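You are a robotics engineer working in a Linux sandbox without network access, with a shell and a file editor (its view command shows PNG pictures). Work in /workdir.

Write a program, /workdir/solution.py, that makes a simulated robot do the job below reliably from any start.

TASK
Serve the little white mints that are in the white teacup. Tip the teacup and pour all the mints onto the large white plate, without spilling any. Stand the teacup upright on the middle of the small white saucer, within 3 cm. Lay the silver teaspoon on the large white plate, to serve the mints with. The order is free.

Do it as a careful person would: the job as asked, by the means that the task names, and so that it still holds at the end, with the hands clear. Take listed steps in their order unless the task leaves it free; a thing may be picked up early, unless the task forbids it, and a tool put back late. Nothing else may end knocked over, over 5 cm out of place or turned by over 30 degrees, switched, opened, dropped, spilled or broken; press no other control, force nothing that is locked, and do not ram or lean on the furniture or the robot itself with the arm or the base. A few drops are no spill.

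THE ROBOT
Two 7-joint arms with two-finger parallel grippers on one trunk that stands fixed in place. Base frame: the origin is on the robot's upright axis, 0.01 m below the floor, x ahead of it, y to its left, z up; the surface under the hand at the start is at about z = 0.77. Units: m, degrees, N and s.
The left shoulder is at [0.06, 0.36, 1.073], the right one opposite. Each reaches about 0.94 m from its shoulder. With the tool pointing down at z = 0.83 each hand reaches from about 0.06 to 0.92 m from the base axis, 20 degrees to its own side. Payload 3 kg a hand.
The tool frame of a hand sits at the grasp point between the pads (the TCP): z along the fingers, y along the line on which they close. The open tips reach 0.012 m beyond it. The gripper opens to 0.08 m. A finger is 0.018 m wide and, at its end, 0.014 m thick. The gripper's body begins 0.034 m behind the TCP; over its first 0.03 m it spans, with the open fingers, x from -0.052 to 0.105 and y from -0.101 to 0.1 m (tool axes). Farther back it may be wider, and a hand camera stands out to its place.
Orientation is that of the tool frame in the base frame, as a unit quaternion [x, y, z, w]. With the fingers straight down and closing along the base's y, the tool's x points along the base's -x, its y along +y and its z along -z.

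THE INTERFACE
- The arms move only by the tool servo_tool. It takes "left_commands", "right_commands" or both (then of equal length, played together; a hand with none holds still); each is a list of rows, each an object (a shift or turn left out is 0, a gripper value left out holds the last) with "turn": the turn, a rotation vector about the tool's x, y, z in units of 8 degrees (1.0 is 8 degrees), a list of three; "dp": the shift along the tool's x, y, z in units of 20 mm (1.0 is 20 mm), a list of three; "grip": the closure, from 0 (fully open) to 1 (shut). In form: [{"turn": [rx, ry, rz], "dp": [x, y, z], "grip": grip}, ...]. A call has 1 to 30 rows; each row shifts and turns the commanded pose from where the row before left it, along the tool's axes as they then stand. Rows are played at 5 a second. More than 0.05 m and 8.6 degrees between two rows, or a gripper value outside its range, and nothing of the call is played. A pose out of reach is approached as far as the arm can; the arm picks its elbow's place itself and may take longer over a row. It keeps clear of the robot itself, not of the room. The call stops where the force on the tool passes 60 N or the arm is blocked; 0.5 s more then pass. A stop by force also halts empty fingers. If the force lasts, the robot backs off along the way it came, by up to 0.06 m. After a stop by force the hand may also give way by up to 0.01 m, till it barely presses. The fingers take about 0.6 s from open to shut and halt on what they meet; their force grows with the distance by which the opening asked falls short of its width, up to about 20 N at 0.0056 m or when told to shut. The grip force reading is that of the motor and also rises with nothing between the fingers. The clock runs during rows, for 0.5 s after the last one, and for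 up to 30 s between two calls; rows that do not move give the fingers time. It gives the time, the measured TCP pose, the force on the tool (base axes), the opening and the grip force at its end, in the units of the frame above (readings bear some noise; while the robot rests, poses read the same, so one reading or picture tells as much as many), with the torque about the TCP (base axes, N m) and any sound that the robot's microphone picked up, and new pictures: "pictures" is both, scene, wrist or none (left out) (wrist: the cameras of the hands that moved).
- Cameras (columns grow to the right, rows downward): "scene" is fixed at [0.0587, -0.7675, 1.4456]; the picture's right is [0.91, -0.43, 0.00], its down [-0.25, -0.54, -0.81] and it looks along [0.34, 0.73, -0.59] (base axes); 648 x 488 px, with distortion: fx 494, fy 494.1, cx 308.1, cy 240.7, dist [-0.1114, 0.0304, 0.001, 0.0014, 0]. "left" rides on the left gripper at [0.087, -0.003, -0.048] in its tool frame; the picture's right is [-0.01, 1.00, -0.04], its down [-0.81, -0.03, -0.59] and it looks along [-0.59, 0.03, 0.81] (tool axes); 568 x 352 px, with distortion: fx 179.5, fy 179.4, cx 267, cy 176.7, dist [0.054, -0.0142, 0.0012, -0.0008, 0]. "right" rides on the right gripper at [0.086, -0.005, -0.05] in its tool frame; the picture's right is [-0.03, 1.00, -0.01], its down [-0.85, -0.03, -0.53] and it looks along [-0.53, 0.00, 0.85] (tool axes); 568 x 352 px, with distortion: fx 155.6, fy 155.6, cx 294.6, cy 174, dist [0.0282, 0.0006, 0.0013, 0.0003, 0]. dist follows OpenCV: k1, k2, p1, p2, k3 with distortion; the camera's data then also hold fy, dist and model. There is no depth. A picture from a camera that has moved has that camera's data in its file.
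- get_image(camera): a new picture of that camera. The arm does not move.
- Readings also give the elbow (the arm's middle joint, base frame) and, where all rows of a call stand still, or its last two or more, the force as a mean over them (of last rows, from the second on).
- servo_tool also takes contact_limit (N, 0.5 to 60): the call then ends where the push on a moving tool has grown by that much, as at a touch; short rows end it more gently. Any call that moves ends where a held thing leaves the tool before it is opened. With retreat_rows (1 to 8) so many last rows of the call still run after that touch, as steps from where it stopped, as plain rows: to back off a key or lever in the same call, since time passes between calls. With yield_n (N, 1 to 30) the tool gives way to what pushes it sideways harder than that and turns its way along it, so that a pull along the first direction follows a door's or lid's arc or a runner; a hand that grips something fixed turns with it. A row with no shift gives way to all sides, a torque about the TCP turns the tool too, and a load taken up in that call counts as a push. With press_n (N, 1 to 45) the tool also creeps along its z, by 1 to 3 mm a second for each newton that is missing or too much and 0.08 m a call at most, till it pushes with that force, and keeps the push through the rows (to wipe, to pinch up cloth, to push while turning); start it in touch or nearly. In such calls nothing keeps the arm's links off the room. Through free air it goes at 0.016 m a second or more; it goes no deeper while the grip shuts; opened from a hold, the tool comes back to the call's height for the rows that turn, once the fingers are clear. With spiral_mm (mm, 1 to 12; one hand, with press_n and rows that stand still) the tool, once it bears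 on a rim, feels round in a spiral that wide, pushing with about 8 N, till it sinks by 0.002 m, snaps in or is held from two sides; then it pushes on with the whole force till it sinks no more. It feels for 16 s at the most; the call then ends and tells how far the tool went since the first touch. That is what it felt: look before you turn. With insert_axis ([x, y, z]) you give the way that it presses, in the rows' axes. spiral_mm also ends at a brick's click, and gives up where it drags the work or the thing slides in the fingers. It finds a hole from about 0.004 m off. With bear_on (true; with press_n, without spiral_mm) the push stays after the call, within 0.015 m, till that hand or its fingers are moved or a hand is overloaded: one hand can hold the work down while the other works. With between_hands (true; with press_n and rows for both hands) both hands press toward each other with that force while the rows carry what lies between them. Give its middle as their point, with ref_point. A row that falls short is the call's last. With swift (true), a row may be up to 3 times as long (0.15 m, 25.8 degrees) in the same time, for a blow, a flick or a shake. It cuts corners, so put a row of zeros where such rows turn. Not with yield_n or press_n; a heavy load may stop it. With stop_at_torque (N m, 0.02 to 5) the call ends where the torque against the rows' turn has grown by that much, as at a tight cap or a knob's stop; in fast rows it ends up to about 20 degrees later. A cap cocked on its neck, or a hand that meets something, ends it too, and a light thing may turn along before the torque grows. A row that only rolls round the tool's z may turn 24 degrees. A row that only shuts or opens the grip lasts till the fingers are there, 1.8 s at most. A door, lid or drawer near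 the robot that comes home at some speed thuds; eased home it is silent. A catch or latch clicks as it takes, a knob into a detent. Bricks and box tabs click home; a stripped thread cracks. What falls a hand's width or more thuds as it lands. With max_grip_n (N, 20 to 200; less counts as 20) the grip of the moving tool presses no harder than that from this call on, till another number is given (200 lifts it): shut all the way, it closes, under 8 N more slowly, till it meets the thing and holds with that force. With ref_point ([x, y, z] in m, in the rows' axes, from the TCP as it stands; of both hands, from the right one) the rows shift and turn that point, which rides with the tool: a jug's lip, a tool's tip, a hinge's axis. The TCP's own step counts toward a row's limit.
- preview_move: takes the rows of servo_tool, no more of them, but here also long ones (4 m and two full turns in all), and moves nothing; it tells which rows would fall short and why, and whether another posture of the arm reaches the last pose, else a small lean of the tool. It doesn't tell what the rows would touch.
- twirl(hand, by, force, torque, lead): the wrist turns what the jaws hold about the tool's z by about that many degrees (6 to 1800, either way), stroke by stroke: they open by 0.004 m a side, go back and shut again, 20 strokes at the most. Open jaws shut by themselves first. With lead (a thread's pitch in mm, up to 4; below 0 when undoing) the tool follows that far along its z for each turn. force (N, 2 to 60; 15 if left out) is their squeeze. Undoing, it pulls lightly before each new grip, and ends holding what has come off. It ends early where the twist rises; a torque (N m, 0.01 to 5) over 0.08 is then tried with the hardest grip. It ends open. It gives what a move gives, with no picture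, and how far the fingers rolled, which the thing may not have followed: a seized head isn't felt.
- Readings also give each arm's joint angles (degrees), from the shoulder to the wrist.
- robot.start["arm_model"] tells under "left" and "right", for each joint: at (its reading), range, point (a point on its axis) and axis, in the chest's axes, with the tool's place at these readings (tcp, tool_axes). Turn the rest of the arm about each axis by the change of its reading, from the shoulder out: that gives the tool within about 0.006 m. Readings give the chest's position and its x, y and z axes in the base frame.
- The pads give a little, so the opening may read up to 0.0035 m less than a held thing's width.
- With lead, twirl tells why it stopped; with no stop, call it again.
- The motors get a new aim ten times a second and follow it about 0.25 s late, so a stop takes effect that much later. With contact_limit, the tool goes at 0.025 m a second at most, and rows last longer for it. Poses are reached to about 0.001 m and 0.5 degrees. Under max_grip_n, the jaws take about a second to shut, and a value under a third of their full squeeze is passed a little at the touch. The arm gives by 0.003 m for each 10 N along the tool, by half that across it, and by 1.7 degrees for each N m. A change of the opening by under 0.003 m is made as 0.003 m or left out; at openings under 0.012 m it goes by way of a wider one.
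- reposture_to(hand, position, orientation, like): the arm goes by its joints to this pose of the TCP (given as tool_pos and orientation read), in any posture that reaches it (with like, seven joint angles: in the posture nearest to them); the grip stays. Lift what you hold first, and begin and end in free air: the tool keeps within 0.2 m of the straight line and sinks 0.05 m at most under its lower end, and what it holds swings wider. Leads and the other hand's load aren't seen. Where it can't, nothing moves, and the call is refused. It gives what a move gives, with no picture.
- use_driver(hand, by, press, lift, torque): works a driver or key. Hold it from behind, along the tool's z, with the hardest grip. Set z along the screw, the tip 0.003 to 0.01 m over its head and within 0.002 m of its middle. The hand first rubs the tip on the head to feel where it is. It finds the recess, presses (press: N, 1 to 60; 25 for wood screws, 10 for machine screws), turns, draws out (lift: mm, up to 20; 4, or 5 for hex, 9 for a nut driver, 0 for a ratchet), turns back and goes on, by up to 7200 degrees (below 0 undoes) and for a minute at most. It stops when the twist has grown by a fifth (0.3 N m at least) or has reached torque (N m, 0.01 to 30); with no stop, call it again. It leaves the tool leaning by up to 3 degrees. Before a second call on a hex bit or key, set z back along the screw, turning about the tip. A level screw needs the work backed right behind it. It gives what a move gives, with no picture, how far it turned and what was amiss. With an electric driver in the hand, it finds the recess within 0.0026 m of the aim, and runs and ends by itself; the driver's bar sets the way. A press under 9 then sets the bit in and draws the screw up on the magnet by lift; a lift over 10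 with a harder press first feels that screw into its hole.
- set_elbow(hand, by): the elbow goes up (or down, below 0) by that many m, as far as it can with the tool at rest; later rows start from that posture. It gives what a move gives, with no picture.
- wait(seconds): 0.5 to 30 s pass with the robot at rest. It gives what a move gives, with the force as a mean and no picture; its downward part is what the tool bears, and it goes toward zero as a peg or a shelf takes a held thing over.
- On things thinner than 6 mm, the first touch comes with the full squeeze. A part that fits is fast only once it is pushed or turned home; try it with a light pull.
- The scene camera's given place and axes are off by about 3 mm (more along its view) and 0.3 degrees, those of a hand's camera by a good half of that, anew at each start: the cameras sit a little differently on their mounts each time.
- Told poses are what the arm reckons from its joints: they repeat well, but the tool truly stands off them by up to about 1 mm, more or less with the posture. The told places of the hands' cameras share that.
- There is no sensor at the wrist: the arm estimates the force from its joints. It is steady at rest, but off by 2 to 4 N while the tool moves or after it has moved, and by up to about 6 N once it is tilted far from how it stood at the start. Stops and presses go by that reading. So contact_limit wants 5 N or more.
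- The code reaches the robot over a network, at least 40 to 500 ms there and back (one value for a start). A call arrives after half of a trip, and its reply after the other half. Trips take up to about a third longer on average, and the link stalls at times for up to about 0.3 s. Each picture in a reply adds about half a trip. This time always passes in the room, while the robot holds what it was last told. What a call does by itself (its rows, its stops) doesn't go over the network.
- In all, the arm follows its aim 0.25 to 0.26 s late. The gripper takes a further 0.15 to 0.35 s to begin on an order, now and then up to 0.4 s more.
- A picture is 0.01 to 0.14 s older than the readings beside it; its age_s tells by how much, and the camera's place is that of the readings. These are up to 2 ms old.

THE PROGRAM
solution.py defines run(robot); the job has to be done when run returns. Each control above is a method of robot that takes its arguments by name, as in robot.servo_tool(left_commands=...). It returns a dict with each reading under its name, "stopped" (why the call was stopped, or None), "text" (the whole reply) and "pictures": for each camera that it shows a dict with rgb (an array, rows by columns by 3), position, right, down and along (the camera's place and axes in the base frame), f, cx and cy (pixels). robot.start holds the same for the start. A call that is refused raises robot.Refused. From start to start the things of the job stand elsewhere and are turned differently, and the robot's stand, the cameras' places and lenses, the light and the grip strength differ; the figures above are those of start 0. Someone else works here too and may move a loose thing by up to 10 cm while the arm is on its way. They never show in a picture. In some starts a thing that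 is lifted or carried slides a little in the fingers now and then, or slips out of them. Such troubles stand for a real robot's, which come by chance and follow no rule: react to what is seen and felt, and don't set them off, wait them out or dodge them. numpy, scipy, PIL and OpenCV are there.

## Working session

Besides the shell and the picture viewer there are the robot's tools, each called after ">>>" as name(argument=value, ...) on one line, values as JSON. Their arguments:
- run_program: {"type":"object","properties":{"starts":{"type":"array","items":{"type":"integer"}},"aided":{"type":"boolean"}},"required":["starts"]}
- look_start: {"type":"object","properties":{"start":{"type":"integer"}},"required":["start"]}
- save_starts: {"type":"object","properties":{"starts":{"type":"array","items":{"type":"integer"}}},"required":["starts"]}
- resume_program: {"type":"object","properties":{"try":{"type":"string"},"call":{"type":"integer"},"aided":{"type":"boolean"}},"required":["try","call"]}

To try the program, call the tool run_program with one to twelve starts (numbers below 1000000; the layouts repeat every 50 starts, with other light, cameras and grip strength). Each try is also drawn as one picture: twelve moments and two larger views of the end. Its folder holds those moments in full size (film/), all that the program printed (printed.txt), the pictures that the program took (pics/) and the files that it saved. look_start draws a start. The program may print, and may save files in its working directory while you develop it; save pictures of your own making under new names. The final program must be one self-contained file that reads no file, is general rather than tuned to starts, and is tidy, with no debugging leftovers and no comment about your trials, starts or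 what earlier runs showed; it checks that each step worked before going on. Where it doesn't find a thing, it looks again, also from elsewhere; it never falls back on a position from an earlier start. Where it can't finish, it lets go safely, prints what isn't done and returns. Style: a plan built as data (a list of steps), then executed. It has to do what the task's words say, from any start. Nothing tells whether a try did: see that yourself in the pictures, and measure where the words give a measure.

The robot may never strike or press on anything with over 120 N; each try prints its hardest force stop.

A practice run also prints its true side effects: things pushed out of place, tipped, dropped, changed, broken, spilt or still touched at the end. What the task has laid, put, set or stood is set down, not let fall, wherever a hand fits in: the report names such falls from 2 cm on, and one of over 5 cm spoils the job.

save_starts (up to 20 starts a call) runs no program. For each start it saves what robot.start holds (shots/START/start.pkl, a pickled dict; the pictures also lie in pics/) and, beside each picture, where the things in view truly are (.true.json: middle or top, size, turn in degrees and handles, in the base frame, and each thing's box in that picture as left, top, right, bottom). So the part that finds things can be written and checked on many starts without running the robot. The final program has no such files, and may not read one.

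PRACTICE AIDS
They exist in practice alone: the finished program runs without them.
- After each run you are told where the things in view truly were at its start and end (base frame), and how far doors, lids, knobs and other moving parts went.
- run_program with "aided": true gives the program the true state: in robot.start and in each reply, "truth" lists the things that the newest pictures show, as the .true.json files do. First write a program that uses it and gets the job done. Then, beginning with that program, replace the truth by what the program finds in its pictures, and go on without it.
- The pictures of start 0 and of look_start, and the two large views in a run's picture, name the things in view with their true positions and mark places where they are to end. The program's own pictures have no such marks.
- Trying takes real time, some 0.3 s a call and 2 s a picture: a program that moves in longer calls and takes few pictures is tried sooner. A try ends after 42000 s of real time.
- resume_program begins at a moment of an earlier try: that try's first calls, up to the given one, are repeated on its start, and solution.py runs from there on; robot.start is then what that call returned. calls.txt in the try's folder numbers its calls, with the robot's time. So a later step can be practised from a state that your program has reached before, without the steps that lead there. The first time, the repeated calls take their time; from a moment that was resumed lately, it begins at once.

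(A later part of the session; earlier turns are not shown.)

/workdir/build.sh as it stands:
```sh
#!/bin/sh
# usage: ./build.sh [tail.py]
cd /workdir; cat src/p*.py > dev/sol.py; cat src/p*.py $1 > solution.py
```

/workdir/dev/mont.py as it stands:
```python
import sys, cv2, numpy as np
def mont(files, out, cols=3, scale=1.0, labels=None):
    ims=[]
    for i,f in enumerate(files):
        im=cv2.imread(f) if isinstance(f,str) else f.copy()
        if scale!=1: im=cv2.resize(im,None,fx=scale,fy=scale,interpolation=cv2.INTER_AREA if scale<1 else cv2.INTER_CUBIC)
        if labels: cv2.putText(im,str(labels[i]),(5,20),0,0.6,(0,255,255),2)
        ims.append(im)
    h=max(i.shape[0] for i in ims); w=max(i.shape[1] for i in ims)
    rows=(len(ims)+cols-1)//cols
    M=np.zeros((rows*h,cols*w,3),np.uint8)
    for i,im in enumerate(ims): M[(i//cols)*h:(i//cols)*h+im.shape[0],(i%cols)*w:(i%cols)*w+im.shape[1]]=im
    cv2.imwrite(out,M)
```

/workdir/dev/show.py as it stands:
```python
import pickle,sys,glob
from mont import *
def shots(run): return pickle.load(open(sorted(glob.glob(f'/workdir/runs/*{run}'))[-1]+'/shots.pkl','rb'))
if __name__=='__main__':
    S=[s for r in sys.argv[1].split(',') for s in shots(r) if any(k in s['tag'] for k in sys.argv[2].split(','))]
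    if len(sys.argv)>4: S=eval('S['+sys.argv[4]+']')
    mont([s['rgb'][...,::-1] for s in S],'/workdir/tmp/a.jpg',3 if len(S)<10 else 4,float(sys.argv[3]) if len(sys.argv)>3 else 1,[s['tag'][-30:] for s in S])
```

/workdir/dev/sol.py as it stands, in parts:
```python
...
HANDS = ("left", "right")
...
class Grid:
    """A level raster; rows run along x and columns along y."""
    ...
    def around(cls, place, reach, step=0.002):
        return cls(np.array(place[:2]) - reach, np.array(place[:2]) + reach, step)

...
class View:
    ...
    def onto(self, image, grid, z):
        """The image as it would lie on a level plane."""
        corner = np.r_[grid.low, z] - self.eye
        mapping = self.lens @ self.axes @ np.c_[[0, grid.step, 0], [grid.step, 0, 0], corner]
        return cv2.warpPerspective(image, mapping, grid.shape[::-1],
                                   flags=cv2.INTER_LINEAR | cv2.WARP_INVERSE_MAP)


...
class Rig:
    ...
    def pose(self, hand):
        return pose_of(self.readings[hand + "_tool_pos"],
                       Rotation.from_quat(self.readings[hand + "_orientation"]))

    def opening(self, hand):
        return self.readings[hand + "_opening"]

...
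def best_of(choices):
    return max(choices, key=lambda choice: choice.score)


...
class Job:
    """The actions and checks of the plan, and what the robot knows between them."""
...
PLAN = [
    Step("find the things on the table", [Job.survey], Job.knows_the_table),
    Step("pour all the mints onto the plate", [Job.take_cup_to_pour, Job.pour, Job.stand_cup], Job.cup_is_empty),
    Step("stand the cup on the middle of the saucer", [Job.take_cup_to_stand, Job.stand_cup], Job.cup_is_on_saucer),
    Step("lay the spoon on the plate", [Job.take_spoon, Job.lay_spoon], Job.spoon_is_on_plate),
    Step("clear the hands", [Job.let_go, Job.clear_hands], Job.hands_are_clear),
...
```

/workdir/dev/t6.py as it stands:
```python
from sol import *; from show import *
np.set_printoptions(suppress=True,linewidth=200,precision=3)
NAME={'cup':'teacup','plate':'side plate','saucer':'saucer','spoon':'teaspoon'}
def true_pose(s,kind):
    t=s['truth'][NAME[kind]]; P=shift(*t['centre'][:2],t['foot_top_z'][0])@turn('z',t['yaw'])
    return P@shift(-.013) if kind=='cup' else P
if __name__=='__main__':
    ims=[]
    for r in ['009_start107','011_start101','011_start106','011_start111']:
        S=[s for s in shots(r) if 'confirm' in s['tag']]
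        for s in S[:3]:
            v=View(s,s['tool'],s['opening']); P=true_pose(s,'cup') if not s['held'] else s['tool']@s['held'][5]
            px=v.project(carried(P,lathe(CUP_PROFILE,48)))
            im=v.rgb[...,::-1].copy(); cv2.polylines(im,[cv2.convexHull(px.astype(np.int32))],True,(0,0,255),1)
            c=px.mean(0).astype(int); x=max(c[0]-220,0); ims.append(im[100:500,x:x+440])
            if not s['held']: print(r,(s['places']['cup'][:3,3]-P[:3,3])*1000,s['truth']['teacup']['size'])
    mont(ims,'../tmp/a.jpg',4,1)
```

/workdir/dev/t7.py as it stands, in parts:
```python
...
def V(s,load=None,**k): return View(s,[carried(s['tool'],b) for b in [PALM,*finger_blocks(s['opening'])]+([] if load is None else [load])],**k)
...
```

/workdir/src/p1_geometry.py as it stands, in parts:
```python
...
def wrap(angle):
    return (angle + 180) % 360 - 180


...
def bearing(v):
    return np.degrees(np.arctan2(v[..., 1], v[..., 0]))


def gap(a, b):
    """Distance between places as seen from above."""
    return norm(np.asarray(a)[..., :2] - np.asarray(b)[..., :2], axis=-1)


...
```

```bash
cd /workdir && cat > dev/tail_e.py <<'E'


import pickle, time, traceback, builtins, inspect
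np.set_printoptions(suppress=True,linewidth=200,precision=3,legacy='1.25')
LOG=open('log.txt','w')
def log(*a): builtins.print(*a,file=LOG,flush=True)
def print(*a): log('!!',*a)
class Spy:
    def __init__(s,robot):
        s.r=robot; s.start=robot.start; s.Refused=robot.Refused; s.T={}; s.shots=[]; s.last=robot.start; s.job=None; s.off=None; s.mint=None; s.note(robot.start)
    def note(s,rep):
        for t in rep.get('truth') or []:
            n=t['name']
            if 'mint' in n and t!=s.mint: s.mint=t; log('   mint',t)
            if 'centre' in t and 'foot_top_z' in t:
                o=s.T.get(n); H=s.job and s.job.held; held=H and H.kind in n
                if held:
                    P=s.job.rig.pose(H.hand)@H.seat; off=((inv(P)@[*t['centre'],1])[:3]*1000-([13,0,31] if 'cup' in n else [0,0,7])).round()
                    if s.off is None or norm(off-s.off)>2.5: s.off=off; log('   HELD',rep['clock'],n,off,'tilt',t.get('tilt'),'planned',round(np.degrees(np.arccos(min(1,P[2,2])))),'op',s.job.rig.opening(H.hand))
                    s.T[n]=t
                elif not o: s.T[n]=t
                elif n not in('mug','lid') and (gap(o['centre'],t['centre'])>.004 or abs(o.get('tilt',0)-t.get('tilt',0))>20 or abs(wrap(o['yaw']-t['yaw']))>5):
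                    log('   MOVED',rep['clock'],n,o['centre'],o['yaw'],'->',t['centre'],t['yaw'],t.get('tilt')); s.T[n]=t
        if not (s.job and s.job.held): s.off=None
    def servo_tool(s,**k):
        r=s.last=s.r.servo_tool(**k); hs=[h for h in HANDS if h+'_commands' in k]
        if len(hs)==1:
            h=hs[0]; log(' %6.1f'%r['clock'],h[0],len(k[h+'_commands']),np.array(r[h+'_tool_pos']),'F',r[h+'_wrist_force'],'op',r[h+'_opening'],'q',np.round(r[h+'_joint angles']).astype(int),('stop '+r['stopped'][:110]) if r['stopped'] else '',r.get('sound') or '')
        s.job.rig.readings=r; s.note(r)
        return r
    def get_image(s,camera):
        r=s.r.get_image(camera=camera); p=dict(r['pictures'][camera]); j=s.job
        tag='/'.join(f.function for f in inspect.stack(0)[2:9][::-1] if f.function[0] not in '<_' and f.function not in('run','carry_out','logged'))
        p.update(hand=camera,clock=s.last['clock'],tool=j.rig.pose(camera),opening=j.rig.opening(camera),truth=dict(s.T),tag=tag,held=j.held and (j.held.kind,j.held.seat),places=j.room and dict(j.room.places),table=j.room and j.room.table); s.shots.append(p)
        return r
    def __getattr__(s,n): return getattr(s.r,n)
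def _watch(owner,name,show):
    f=owner[name] if isinstance(owner,dict) else getattr(owner,name)
    def logged(*a,**k):
        if not show: log('==',name,*[getattr(x,'__name__',x) for x in a[1:] if isinstance(x,str) or callable(x)])
        r=f(*a,**k)
        if show: log('   #',name,show(r,*a))
        return r
    owner.__setitem__(name,logged) if isinstance(owner,dict) else setattr(owner,name,logged)
G=globals()
for n in('locate','take_for','set_down','start_afresh'): _watch(Job,n,None)
_watch(G,'find',lambda r,k,s:(k,None if r is None else (r[:3,3],round(bearing(r[:3,0])))))
_watch(Scan,'spoon',lambda r,s:round(float(r[1]),2))
_watch(G,'offset_seen',lambda r,v,k,p:(k,r if r is None else (r*1000).round()))
_watch(G,'cup_offset',lambda r,*a:(r*1000).round())
_watch(G,'find_mints',lambda r,*a:len(r))
_watch(G,'best_for',lambda g,r,a,gs,u:(g.hand,g.kind,round(float(g.score),2),round(float(best_of(gs).score),2),'w',round(g.width,3),'o',g.opening,'x',round(inv(g.seat)[0,3],3)))
_watch(Job,'choose',lambda c,j,how,*a:(how.__name__,round(float(c.score),2),c[1:] if how is choose_pour else ''))
_run,_init=run,Job.__init__
def __init__(self,robot): robot.job=self; self.held=None; _init(self,robot)
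Job.__init__=__init__
def run(robot):
    spy=Spy(robot)
    try: _run(spy)
    except Exception: log(traceback.format_exc()); builtins.print(traceback.format_exc()[-200:])
    pickle.dump(spy.shots,open('shots.pkl','wb'))
E
./build.sh dev/tail_e.py; df -h . | tail -1
```

```text
/dev/vda        252G  3.3G   78G   4% /
```

>>> run_program(starts=[100,103,111], aided=true)

```text
start 100: the program ran to its end; ended at 1248 s after 514 calls; force stops 0; side effects: none; picture: runs/018_start100/film.png
truly, at the start (base frame, m): teacup middle [0.466, 0.086, 0.801], turned -167.0 degrees; side plate middle [0.346, -0.34, 0.78], turned 55.0 degrees; saucer top [0.396, 0.289, 0.776], turned 59.0 degrees; teaspoon middle [0.715, 0.135, 0.777], turned 102.0 degrees; tumbler middle [0.587, 0.172, 0.816], turned 42.0 degrees; mug middle [0.704, 0.288, 0.817], turned -148.0 degrees; tea timer middle [0.72, -0.017, 0.828], turned 85.0 degrees; sugar bowl lid middle [0.854, 0.143, 0.846], turned 77.0 degrees; mug middle [0.575, 0.39, 0.817], turned -156.0 degrees; teapot lid middle [0.919, 0.283, 0.899], turned 100.0 degrees; sugar bowl middle [0.854, 0.143, 0.802], turned 77.0 degrees; milk jug middle [0.775, 0.404, 0.82], turned -141.0 degrees; saucer middle [0.396, 0.289, 0.78], turned 59.0 degrees; poetry book middle [0.612, -0.419, 0.802], turned 78.0 degrees; teapot middle [0.92, 0.28, 0.829], turned 100.0 degrees; travel book middle [0.612, -0.419, 0.782], turned 91.0 degrees
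truly, at the end (base frame, m): teacup middle [0.402, 0.282, 0.807], turned -70.0 degrees; side plate middle [0.349, -0.349, 0.78], turned 58.0 degrees; teaspoon middle [0.342, -0.36, 0.784], turned 140.0 degrees; water jug middle [0.613, 0.624, 0.875], turned 53.0 degrees; mug middle [0.575, 0.39, 0.817], turned -156.0 degrees; napkin middle [0.601, -0.751, 0.771], its own corners [[0.706, -0.849, 0.77], [0.706, -0.843, 0.771], [0.698, -0.845, 0.772], [0.695, -0.848, 0.774]], 26% lying open
truly, parts that move: kettle lid turns from 0 (shut) to 82 (open) degrees: -0 at the start, -0 to -0 on the way, -0 at the end

start 103: the program ran to its end; ended at 991 s after 366 calls; force stops 0; side effects: none; picture: runs/018_start103/film.png
truly, at the start (base frame, m): teacup middle [0.677, -0.28, 0.784], turned -176.0 degrees; side plate middle [0.4, -0.382, 0.763], turned 177.0 degrees; saucer top [0.453, -0.103, 0.759], turned -157.0 degrees; teaspoon middle [0.836, 0.124, 0.76], turned 75.0 degrees; saucer middle [0.453, -0.103, 0.763], turned -157.0 degrees; tumbler middle [0.685, 0.056, 0.799], turned 136.0 degrees
truly, at the end (base frame, m): teacup middle [0.45, -0.11, 0.79], turned -119.0 degrees; side plate middle [0.4, -0.382, 0.763], turned 177.0 degrees; saucer top [0.453, -0.103, 0.759], turned -157.0 degrees; teaspoon middle [0.379, -0.356, 0.768], turned 30.0 degrees
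truly, parts that move: kettle lid turns from 0 (shut) to 82 (open) degrees: -0 at the start, -0 to -0 on the way, -0 at the end; kettle switch turns from 0 (shut) to 14 (open) degrees: 0 at the start, 0 to 0 on the way, 0 at the end

start 111: the program ran to its end; ended at 835 s after 394 calls; force stops 0; side effects: none; picture: runs/018_start111/film.png
truly, at the start (base frame, m): teacup middle [0.667, -0.152, 0.789], turned 29.0 degrees; side plate middle [0.457, -0.519, 0.768], turned 54.0 degrees; saucer top [0.44, 0.192, 0.764], turned 168.0 degrees; teaspoon middle [0.813, 0.124, 0.765], turned 100.0 degrees; saucer middle [0.44, 0.192, 0.768], turned 168.0 degrees; poetry book middle [0.685, -0.497, 0.791], turned 83.0 degrees
truly, at the end (base frame, m): teacup middle [0.445, 0.188, 0.795], turned -40.0 degrees; side plate middle [0.457, -0.519, 0.768], turned 54.0 degrees; saucer top [0.44, 0.192, 0.764], turned 168.0 degrees; teaspoon middle [0.476, -0.54, 0.773], turned 44.0 degrees; water jug middle [0.674, 0.603, 0.863], turned 94.0 degrees
truly, parts that move: kettle lid turns from 0 (shut) to 82 (open) degrees: -0 at the start, -0 to -0 on the way, -0 at the end
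```

```bash
cd /workdir; grep -v "^ *[0-9]" runs/018_start100/log.txt | cut -c1-150 | head -120
```

```text
   # find ('plate', (array([ 0.346, -0.343,  0.769]), 0))
   # find ('saucer', (array([0.396, 0.29 , 0.771]), 0))
   # find ('cup', (array([0.478, 0.089, 0.77 ]), -166))
   # spoon 0.31
   # find ('spoon', (array([0.715, 0.137, 0.771]), 103))
!! Done: find the things on the table.
== take_for cup choose_stand choose_pour
== locate cup
   # find ('cup', (array([0.478, 0.09 , 0.771]), -166))
   # find_mints 6
   # best_for ('right', 'cup', 0.55, 1.0, 'w', 0.005, 'o', 0.032, 'x', -0.034)
   # offset_seen ('cup', array([ 2., -2.,  2.]))
   # cup_offset [-1. -4.  1.]
   HELD 140.4 teacup [-3.  0. -3.] tilt 3 planned 0 op 0.0053
   # cup_offset [ 1. -1.  0.]
   # choose ('choose_pour', 0.56, (80, 270, 0.1))
   # cup_offset [ 1. -0.  3.]
   # offset_seen ('plate', array([ 0.,  6., -2.]))
   # cup_offset [-0. -2.  0.]
   # cup_offset [-1. -1.  2.]
   # cup_offset [-2. -1.  2.]
   HELD 173.3 teacup [-5. -2. -2.] tilt 94 planned 101 op 0.0046
   # cup_offset [-4. -0.  7.]
   HELD 177.3 teacup [-2.  4. -0.] tilt 97 planned 107 op 0.0046
   # cup_offset [-2.  0.  3.]
   HELD 185.0 teacup [-4.  2. -1.] tilt 7 planned 15 op 0.004
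!! Trying to pour all the mints onto the plate: the cup has slid in the fingers
== start_afresh
== set_down choose_aside
   # choose ('choose_aside', 0.05, '')
   # cup_offset [-7.  0.  9.]
   HELD 190.8 teacup [ 2. 11.  1.] tilt 22 planned 0 op 0.004
   # cup_offset [-1. -1.  1.]
   HELD 203.3 teacup [ 0. 11. -1.] tilt 23 planned 0 op 0.0038
   HELD 205.1 teacup [ 3.  9. -3.] tilt 0 planned 0 op 0.0219
   # find ('plate', (array([ 0.346, -0.343,  0.769]), 0))
   # find ('saucer', (array([0.396, 0.29 , 0.771]), 0))
   # find ('cup', (array([ 0.474, -0.12 ,  0.768]), -180))
   # spoon 0.28
   # spoon 0.27
   # find ('spoon', (array([0.716, 0.137, 0.77 ]), 103))
== take_for cup choose_stand choose_pour
== locate cup
   # find ('cup', (array([ 0.474, -0.12 ,  0.768]), -178))
   # find_mints 8
   # best_for ('right', 'cup', 0.54, 1.0, 'w', 0.005, 'o', 0.032, 'x', -0.032)
   # offset_seen ('cup', array([0., 2., 2.]))
   # cup_offset [-1. -4.  0.]
   HELD 345.0 teacup [-3.  1. -2.] tilt 3 planned 0 op 0.0046
   # cup_offset [ 0. -0.  0.]
   # choose ('choose_pour', 0.56, (80, 270, 0.1))
   # offset_seen ('plate', array([ 0.,  6., -2.]))
   # cup_offset [-0. -2.  2.]
   # cup_offset [ 0. -1.  2.]
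   # cup_offset [ 1. -2.  1.]
   # cup_offset [ 1. -1.  1.]
   # cup_offset [ 1. -1.  1.]
   # cup_offset [ 1. -1.  1.]
   # cup_offset [ 1. -1.  0.]
   # cup_offset [ 4. -5. -7.]
   HELD 392.5 teacup [-8. -6. -5.] tilt 129 planned 129 op 0.0045
   # cup_offset [-3. -1.  9.]
   HELD 394.5 teacup [-3.  1. -1.] tilt 128 planned 129 op 0.0045
!! Trying to pour all the mints onto the plate: stopped in row 2 (right hand): the arm was blocked (forearm on something outside); the commanded pose 
== start_afresh
== set_down choose_aside
   # choose ('choose_aside', 0.05, '')
   # cup_offset [-0. -0.  1.]
   # find ('plate', (array([ 0.346, -0.343,  0.768]), 0))
   # find ('saucer', (array([0.396, 0.29 , 0.771]), 0))
   # find ('cup', (array([ 0.49 , -0.141,  0.767]), -120))
   # spoon 0.33
   # spoon 0.3
   # find ('spoon', (array([0.716, 0.138, 0.77 ]), 103))
== take_for cup choose_stand choose_pour
== locate cup
   # find ('cup', (array([ 0.491, -0.141,  0.768]), -120))
   # find_mints 0
   # best_for ('right', 'cup', 0.54, 1.0, 'w', 0.005, 'o', 0.032, 'x', 0.002)
   # offset_seen ('cup', array([2., 2., 2.]))
   # cup_offset [-3. -4.  0.]
   HELD 559.8 teacup [-1.  3. -2.] tilt 4 planned 1 op 0.0046
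   # cup_offset [ 2. -1.  1.]
   # choose ('choose_pour', 0.55, (80, 270, 0.1))
   # cup_offset [ 4. -2.  0.]
   HELD 571.0 teacup [-3.  3.  1.] tilt 4 planned 0 op 0.0043
   # offset_seen ('plate', array([ 0.,  6., -2.]))
   # cup_offset [-0. -2. -0.]
   # cup_offset [  9.  -4. -16.]
   HELD 589.2 teacup [-20.   2.  -6.] tilt 8 planned 5 op 0.0043
!! Trying to pour all the mints onto the plate: the cup has slid in the fingers
== start_afresh
== set_down choose_aside
   # choose ('choose_aside', 0.05, '')
   # cup_offset [-1. -4. -0.]
   HELD 606.9 teacup [-22.   2.  -8.] tilt 0 planned 0 op 0.0222
   # find ('plate', (array([ 0.346, -0.343,  0.768]), 0))
   # find ('saucer', (array([0.395, 0.29 , 0.772]), 0))
   # find ('cup', (array([ 0.503, -0.127,  0.767]), -120))
   # spoon 0.32
   # spoon 0.28
   # find ('spoon', (array([0.715, 0.138, 0.77 ]), 103))
== take_for cup choose_stand choose_pour
== locate cup
   # find ('cup', (array([ 0.504, -0.128,  0.768]), -120))
   # find_mints 0
   # best_for ('right', 'cup', 0.54, 1.0, 'w', 0.005, 'o', 0.032, 'x', 0.002)
   MOVED 736.3 teacup [0.497, -0.135, 0.801] -120.0 -> [0.549, -0.072, 0.801] -120.0 0
   # offset_seen ('cup', None)
!! Trying to pour all the mints onto the plate: the cup is not where it was
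== start_afresh
   # find ('plate', (array([ 0.346, -0.343,  0.769]), 0))
   # find ('saucer', (array([0.396, 0.29 , 0.771]), 0))
   # find ('cup', (array([ 0.556, -0.064,  0.767]), -120))
   # spoon 0.28
   # spoon 0.28
   # find ('spoon', (array([0.716, 0.137, 0.77 ]), 103))
== take_for cup choose_stand choose_pour
== locate cup
   # find ('cup', (array([ 0.553, -0.06 ,  0.769]), -120))
```

```bash
cd /workdir && L=runs/018_start100/log.txt; awk '$1>158 && $1<192 || $1>372 && $1<400 || $1>578 && $1<592' $L | grep "^ *[0-9]" | cut -c1-130; grep "!!\|MOVED" $L | tail -12 | cut -c1-160; cd dev; python - <<'E'
from show import *
S=[s for s in shots('018_start100') if 160<s['clock']<180 or 380<s['clock']<400 or 578<s['clock']<590]
mont([s['rgb'][...,::-1] for s in S],'../tmp/a.jpg',4,.75,[s['clock'] for s in S])
E
```

```text
  159.1 r 4 [ 0.494 -0.422  0.858] F [-0.5, 0.9, -3.9] op 0.005 q [-58  11  48 145  -7  34 -85]  
  160.1 r 1 [ 0.494 -0.421  0.86 ] F [0.0, 0.5, -3.4] op 0.005 q [-55  11  45 145 -13  35 -78]  
  165.6 r 15 [ 0.402 -0.373  0.831] F [0.1, 1.5, -3.4] op 0.005 q [-26  19  41 145 -55  73 -17]  
  169.4 r 11 [ 0.393 -0.367  0.832] F [-0.1, 3.4, -3.6] op 0.005 q [-24  22  42 144 -56  79 -13]  
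  173.3 r 11 [ 0.413 -0.357  0.832] F [0.9, 2.8, -3.3] op 0.0046 q [-18  28  39 137 -56  87 -11]  
  177.3 r 12 [ 0.396 -0.371  0.838] F [0.9, 4.5, -3.7] op 0.0046 q [-17  28  38 139 -57  92  -9]  
  185.0 r 30 [ 0.493 -0.436  0.887] F [0.2, 0.2, -4.7] op 0.004 q [ -51    7   34  142   28   46 -120]  
  186.5 r 3 [ 0.494 -0.438  0.888] F [0.1, -0.8, -3.0] op 0.004 q [ -60   12   37  138   37   55 -132]  
  188.3 r 4 [ 0.496 -0.381  0.881] F [0.2, -0.5, -4.1] op 0.004 q [ -56   11   41  142   43   50 -131]  
  190.8 r 4 [ 0.501 -0.305  0.881] F [0.2, 0.2, -4.5] op 0.004 q [ -50   10   46  144   52   44 -128]  
  373.1 r 11 [ 0.412 -0.361  0.832] F [0.9, 3.3, -3.2] op 0.0045 q [-73 -82 111 140  34  67 -83]  
  377.2 r 11 [ 0.393 -0.378  0.831] F [-0.1, 4.3, -2.1] op 0.0045 q [-72 -82 114 143  30  65 -79]  
  381.0 r 11 [ 0.413 -0.339  0.837] F [1.6, 2.6, -3.4] op 0.0045 q [-74 -81 114 135  22  72 -73]  
  384.8 r 11 [ 0.397 -0.382  0.839] F [0.6, 4.3, -2.7] op 0.0045 q [-74 -84 116 139  21  69 -73]  
  388.6 r 11 [ 0.41  -0.323  0.846] F [1.4, 4.8, -2.6] op 0.0045 q [-74 -82 116 130  13  79 -67]  
  392.5 r 11 [ 0.4   -0.382  0.853] F [0.5, 3.9, -0.8] op 0.0045 q [-77 -83 118 136   9  73 -65]  
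  394.5 r 12 [ 0.401 -0.382  0.853] F [0.9, 4.2, -1.4] op 0.0045 q [-77 -83 118 136   9  73 -65] stop stopped in row 2 (right hand
  581.5 r 15 [ 0.401 -0.374  0.827] F [1.1, 2.3, -2.4] op 0.0043 q [-51  36  65 143 -67  88 -10]  
  589.2 r 30 [ 0.496 -0.407  0.874] F [0.7, 0.4, -3.1] op 0.0043 q [-104   71   80  140  -48   54  -67]  
  590.2 r 1 [ 0.495 -0.405  0.877] F [1.1, 1.5, -3.1] op 0.0043 q [-105   74   79  140  -46   55  -70]  
!! Trying to pour all the mints onto the plate: the cup has slid in the fingers
!! Trying to pour all the mints onto the plate: stopped in row 2 (right hand): the arm was blocked (forearm on something outside); the commanded pose is now the
!! Trying to pour all the mints onto the plate: the cup has slid in the fingers
   MOVED 736.3 teacup [0.497, -0.135, 0.801] -120.0 -> [0.549, -0.072, 0.801] -120.0 0
!! Trying to pour all the mints onto the plate: the cup is not where it was
   MOVED 913.4 side plate [0.346, -0.34, 0.78] 55.0 -> [0.346, -0.332, 0.78] 57.0 0
   MOVED 917.2 side plate [0.346, -0.332, 0.78] 57.0 -> [0.348, -0.348, 0.78] 58.0 0
!! Done: pour all the mints onto the plate.
!! Done: stand the cup on the middle of the saucer.
   MOVED 1156.2 teaspoon [0.715, 0.135, 0.777] 102.0 -> [0.711, 0.129, 0.777] 107.0 7
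!! Done: lay the spoon on the plate.
!! Done: clear the hands.
```

View /workdir/tmp/a.jpg

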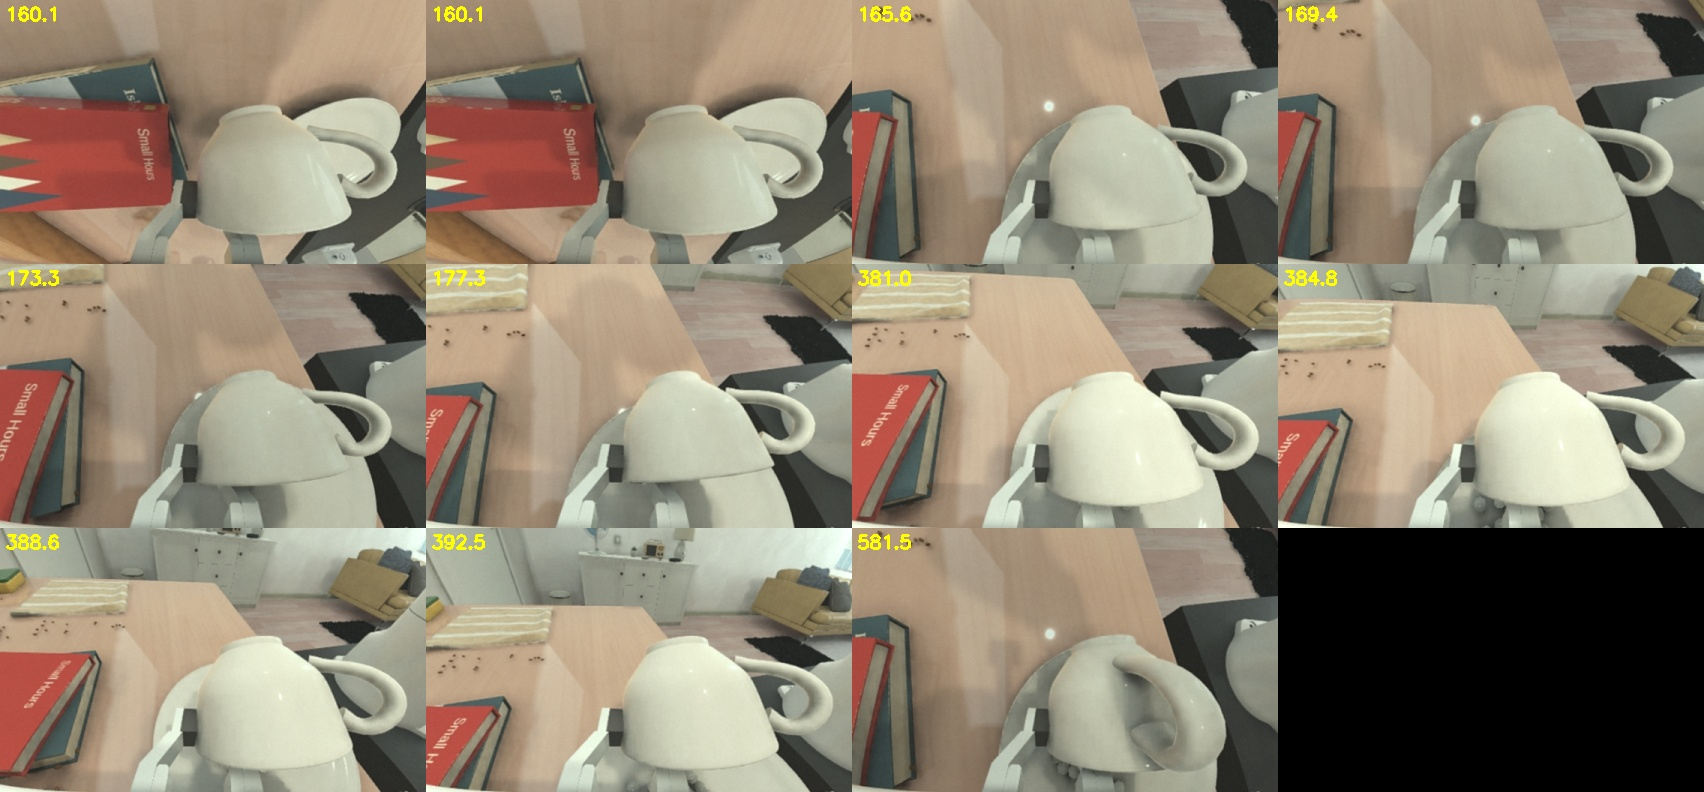

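```bash
cd /workdir && L=runs/018_start100/log.txt; grep -B14 -A8 "MOVED 913" $L | cut -c1-130; for s in 103 111; do echo $s; grep "!!\|MOVED\|HELD\|best_for\|choose\|find_mints\|spoon 0" runs/018_start$s/log.txt | grep -v Done | cut -c1-130; done; ls -l --time-style=full-iso runs/018*/log.txt | cut -c30-80; cd dev; python - <<'E'
from show import *
S=[shots('018_start%d'%n)[-1] for n in (100,103,111)]
mont([s['rgb'][...,::-1] for s in S],'../tmp/a.jpg',3,1)
E
```

```text
  892.5 r 4 [ 0.555 -0.197  0.849] F [2.3, -0.1, -3.4] op 0.0042 q [-64  56  63 140 -46  10 -38]  
  894.3 r 4 [ 0.545 -0.235  0.866] F [0.9, 0.2, -3.3] op 0.0042 q [-75  58  69 142 -44  19 -45]  
  896.0 r 4 [ 0.524 -0.311  0.866] F [2.0, 0.0, -3.3] op 0.0042 q [-90  64  73 143 -42  32 -59]  
  897.5 r 4 [ 0.509 -0.368  0.875] F [1.4, 1.3, -3.8] op 0.0042 q [-99  66  77 142 -40  43 -68]  
  899.1 r 4 [ 0.495 -0.426  0.865] F [1.4, 0.2, -3.0] op 0.0042 q [-104   68   76  139  -39   52  -78]  
  900.8 r 4 [ 0.493 -0.427  0.863] F [1.6, -0.5, -3.8] op 0.0042 q [-100   56   78  140  -45   50  -68]  
  902.4 r 4 [ 0.494 -0.424  0.856] F [0.5, -0.2, -3.8] op 0.0042 q [-92  43  77 141 -52  50 -54]  
  903.5 r 1 [ 0.495 -0.421  0.856] F [0.2, -0.4, -3.8] op 0.0042 q [-88  40  76 140 -53  52 -51]  
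   # offset_seen ('plate', array([ 0.,  6., -2.]))
   # cup_offset [ 3.  0. -1.]
  909.4 r 16 [ 0.401 -0.376  0.828] F [1.2, 2.9, -3.0] op 0.0042 q [-46  30  60 144 -64  82 -12]  
   # cup_offset [ 5.  0. -1.]
  913.4 r 11 [ 0.393 -0.367  0.824] F [1.7, 3.4, -3.3] op 0.0042 q [-40  33  57 142 -63  88  -7]  
   HELD 913.4 teacup [-9.  3.  2.] tilt 96 planned 96 op 0.0042
   MOVED 913.4 side plate [0.346, -0.34, 0.78] 55.0 -> [0.346, -0.332, 0.78] 57.0 0
   # cup_offset [0. 0. 1.]
  917.2 r 11 [ 0.412 -0.358  0.827] F [1.6, 3.4, -3.9] op 0.0042 q [-33  37  53 136 -63  96  -7]  
   MOVED 917.2 side plate [0.346, -0.332, 0.78] 57.0 -> [0.348, -0.348, 0.78] 58.0 0
   # cup_offset [0. 0. 0.]
  921.1 r 11 [ 0.392 -0.378  0.829] F [2.3, 4.7, -2.5] op 0.0042 q [-31  37  51 138 -64  99  -4]  
   # cup_offset [ 0.  0. -0.]
  925.0 r 11 [ 0.413 -0.337  0.837] F [1.0, 3.6, -1.9] op 0.0042 q [-22  42  49 129 -61 108  -2]  
   # cup_offset [ 0.  0. -0.]
103
   # spoon 0.32
== take_for cup choose_stand choose_pour
   # find_mints 5
   # best_for ('right', 'cup', 0.84, 1.0, 'w', 0.005, 'o', 0.032, 'x', -0.022)
   HELD 133.2 teacup [-3.  1. -5.] tilt 3 planned 0 op 0.005
   # choose ('choose_pour', 0.85, (70, 270, 0.05))
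   HELD 176.8 teacup [-4.  0. -2.] tilt 118 planned 118 op 0.005
   HELD 193.9 teacup [-5. -1. -5.] tilt 130 planned 130 op 0.005
== set_down choose_stand
   # choose ('choose_stand', 0.99, '')
   HELD 219.1 teacup [-4.  0. -2.] tilt 3 planned 0 op 0.005
   # find_mints 0
   # find_mints 0
   # find_mints 20
== take_for spoon choose_lay
   # spoon 0.34
   # spoon 0.26
   # best_for ('left', 'spoon', 0.08, 0.1, 'w', 0.006, 'o', 0.03, 'x', -0.004)
   MOVED 369.5 teaspoon [0.836, 0.124, 0.76] 75.0 -> [0.837, 0.124, 0.763] 76.0 102
   HELD 371.0 teaspoon [ 1. -3. -1.] tilt 101 planned 0 op 0.0018
!! Trying to lay the spoon on the plate: the spoon lies awry in the fingers
== set_down choose_aside
   # choose ('choose_aside', 0.02, '')
   HELD 417.6 teaspoon [ 2. -6. -5.] tilt 4 planned 0 op 0.0198
   # spoon 0.34
   # spoon 0.21
   # find_mints 19
== take_for spoon choose_lay
   # spoon 0.36
   # spoon 0.3
   # best_for ('left', 'spoon', 0.52, 0.64, 'w', 0.006, 'o', 0.06, 'x', 0.022)
   MOVED 636.8 teaspoon [0.596, -0.011, 0.76] 152.0 -> [0.59, 0.002, 0.763] 168.0 83
   HELD 638.3 teaspoon [10. -3.  1.] tilt 83 planned 0 op 0.0018
!! Trying to lay the spoon on the plate: the spoon lies awry in the fingers
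== set_down choose_aside
   # choose ('choose_aside', 0.18, '')
   HELD 671.6 teaspoon [11. -4. -2.] tilt 13 planned 0 op 0.0198
   # spoon 0.35
   # spoon 0.23
   # find_mints 20
== take_for spoon choose_lay
   # spoon 0.35
   # spoon 0.31
   # best_for ('left', 'spoon', 0.53, 0.7, 'w', 0.006, 'o', 0.03, 'x', -0.012)
   HELD 897.5 teaspoon [-5. -1. -2.] tilt 9 planned 0 op 0.0054
== set_down choose_lay
   # choose ('choose_lay', 0.8, '')
   # find_mints 22
   # spoon 0.35
   # spoon 0.36
111
   # spoon 0.34
== take_for cup choose_stand choose_pour
   # find_mints 6
   # best_for ('right', 'cup', 0.75, 1.0, 'w', 0.005, 'o', 0.032, 'x', -0.009)
   HELD 105.2 teacup [-1.  2. -3.] tilt 4 planned 0 op 0.0049
   # choose ('choose_pour', 0.78, (110, 45, 0))
== set_down choose_stand
   # choose ('choose_stand', 0.96, '')
   HELD 185.8 teacup [-2.  4. -5.] tilt 0 planned 0 op 0.0229
   # find_mints 2
== take_for cup choose_stand choose_pour
   # find_mints 1
   # best_for ('right', 'cup', 0.56, 0.91, 'w', 0.005, 'o', 0.032, 'x', 0.002)
   HELD 295.4 teacup [-1.  2. -4.] tilt 3 planned 0 op 0.0042
   # choose ('choose_pour', 0.78, (110, 45, 0))
   HELD 325.9 teacup [-3.  2. -6.] tilt 87 planned 91 op 0.0042
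   HELD 329.2 teacup [-4.  2. -1.] tilt 93 planned 96 op 0.0042
== set_down choose_stand
   # choose ('choose_stand', 1.0, '')
   # find_mints 0
   # find_mints 0
   # find_mints 29
== take_for spoon choose_lay
   # spoon 0.34
   # spoon 0.27
   # best_for ('left', 'spoon', 0.0, 0.33, 'w', 0.006, 'o', 0.04, 'x', 0.014)
   HELD 553.9 teaspoon [-4.  2.  3.] tilt 0 planned 0 op 0.0283
== set_down choose_aside
   # choose ('choose_aside', 0.99, '')
   HELD 558.2 teaspoon [-4.  5.  2.] tilt 1 planned 0 op 0.0277
   HELD 565.2 teaspoon [-4.  7.  0.] tilt 3 planned 0 op 0.0274
   # spoon 0.39
   # spoon 0.33
   # best_for ('right', 'spoon', 0.8, 1.0, 'w', 0.006, 'o', 0.03, 'x', 0.011)
   HELD 644.6 teaspoon [-3.  0.  1.] tilt 6 planned 0 op 0.0047
== set_down choose_lay
   # choose ('choose_lay', 0.84, '')
   HELD 647.6 teaspoon [-11.  -1. -27.] tilt 6 planned 0 op 0.0
!! Trying to lay the spoon on the plate: stopped in row 4 (right hand): the held thing left the tool; the commanded pose is now th
   # spoon 0.41
   # spoon 0.32
   # find_mints 30
== take_for spoon choose_lay
   # spoon 0.45
   # spoon 0.35
   # best_for ('right', 'spoon', 0.82, 1.0, 'w', 0.006, 'o', 0.03, 'x', 0.011)
   HELD 788.6 teaspoon [-1.  0.  2.] tilt 11 planned 0 op 0.0044
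== set_down choose_lay
   # choose ('choose_lay', 0.86, '')
   HELD 804.7 teaspoon [-4.  7.  1.] tilt 13 planned 0 op 0.0224
   # find_mints 32
   # spoon 0.34
   # spoon 0.34
2 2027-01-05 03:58:23.923481779 +0000 runs/018_star
3 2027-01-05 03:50:34.822630102 +0000 runs/018_star
1 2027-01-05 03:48:23.732266178 +0000 runs/018_star
```

View /workdir/tmp/a.jpg

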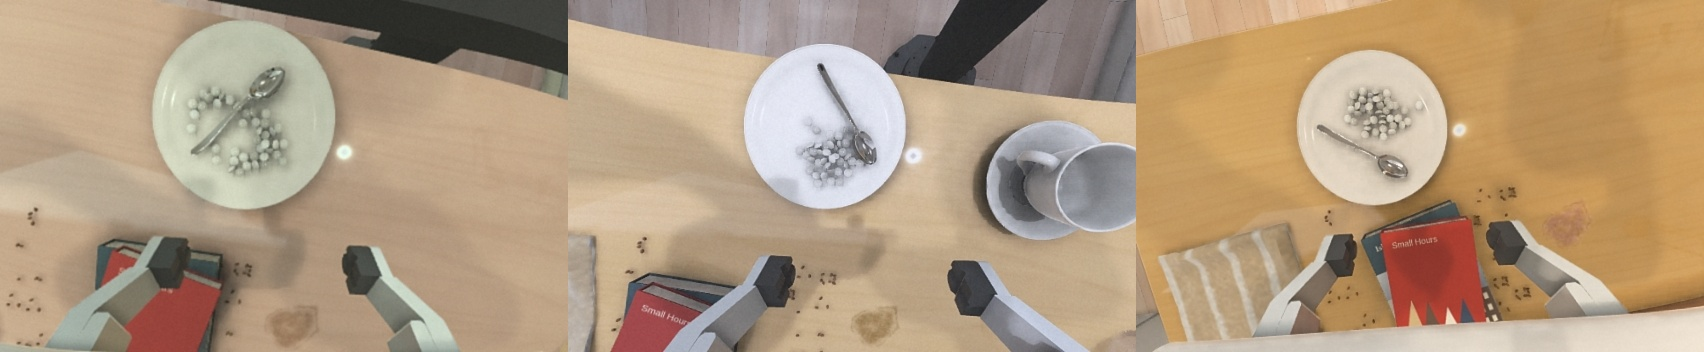

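```bash
cd /workdir
cd dev; python - <<'E'
from t7 import *
S=[s for s in shots('018_start111') if 'cup_is_empty' in s['tag']]; ims=[]
for s in S:
    v=V(s); P=true_pose(s,'cup'); ims.append(v.onto(v.rgb,Grid.around(P[:3,3],.06,.0006),P[2,3]+.01)[...,::-1].astype(np.uint8))
mont(ims,'../tmp/a.jpg',8,1)
E
```

```text
(no output)
```

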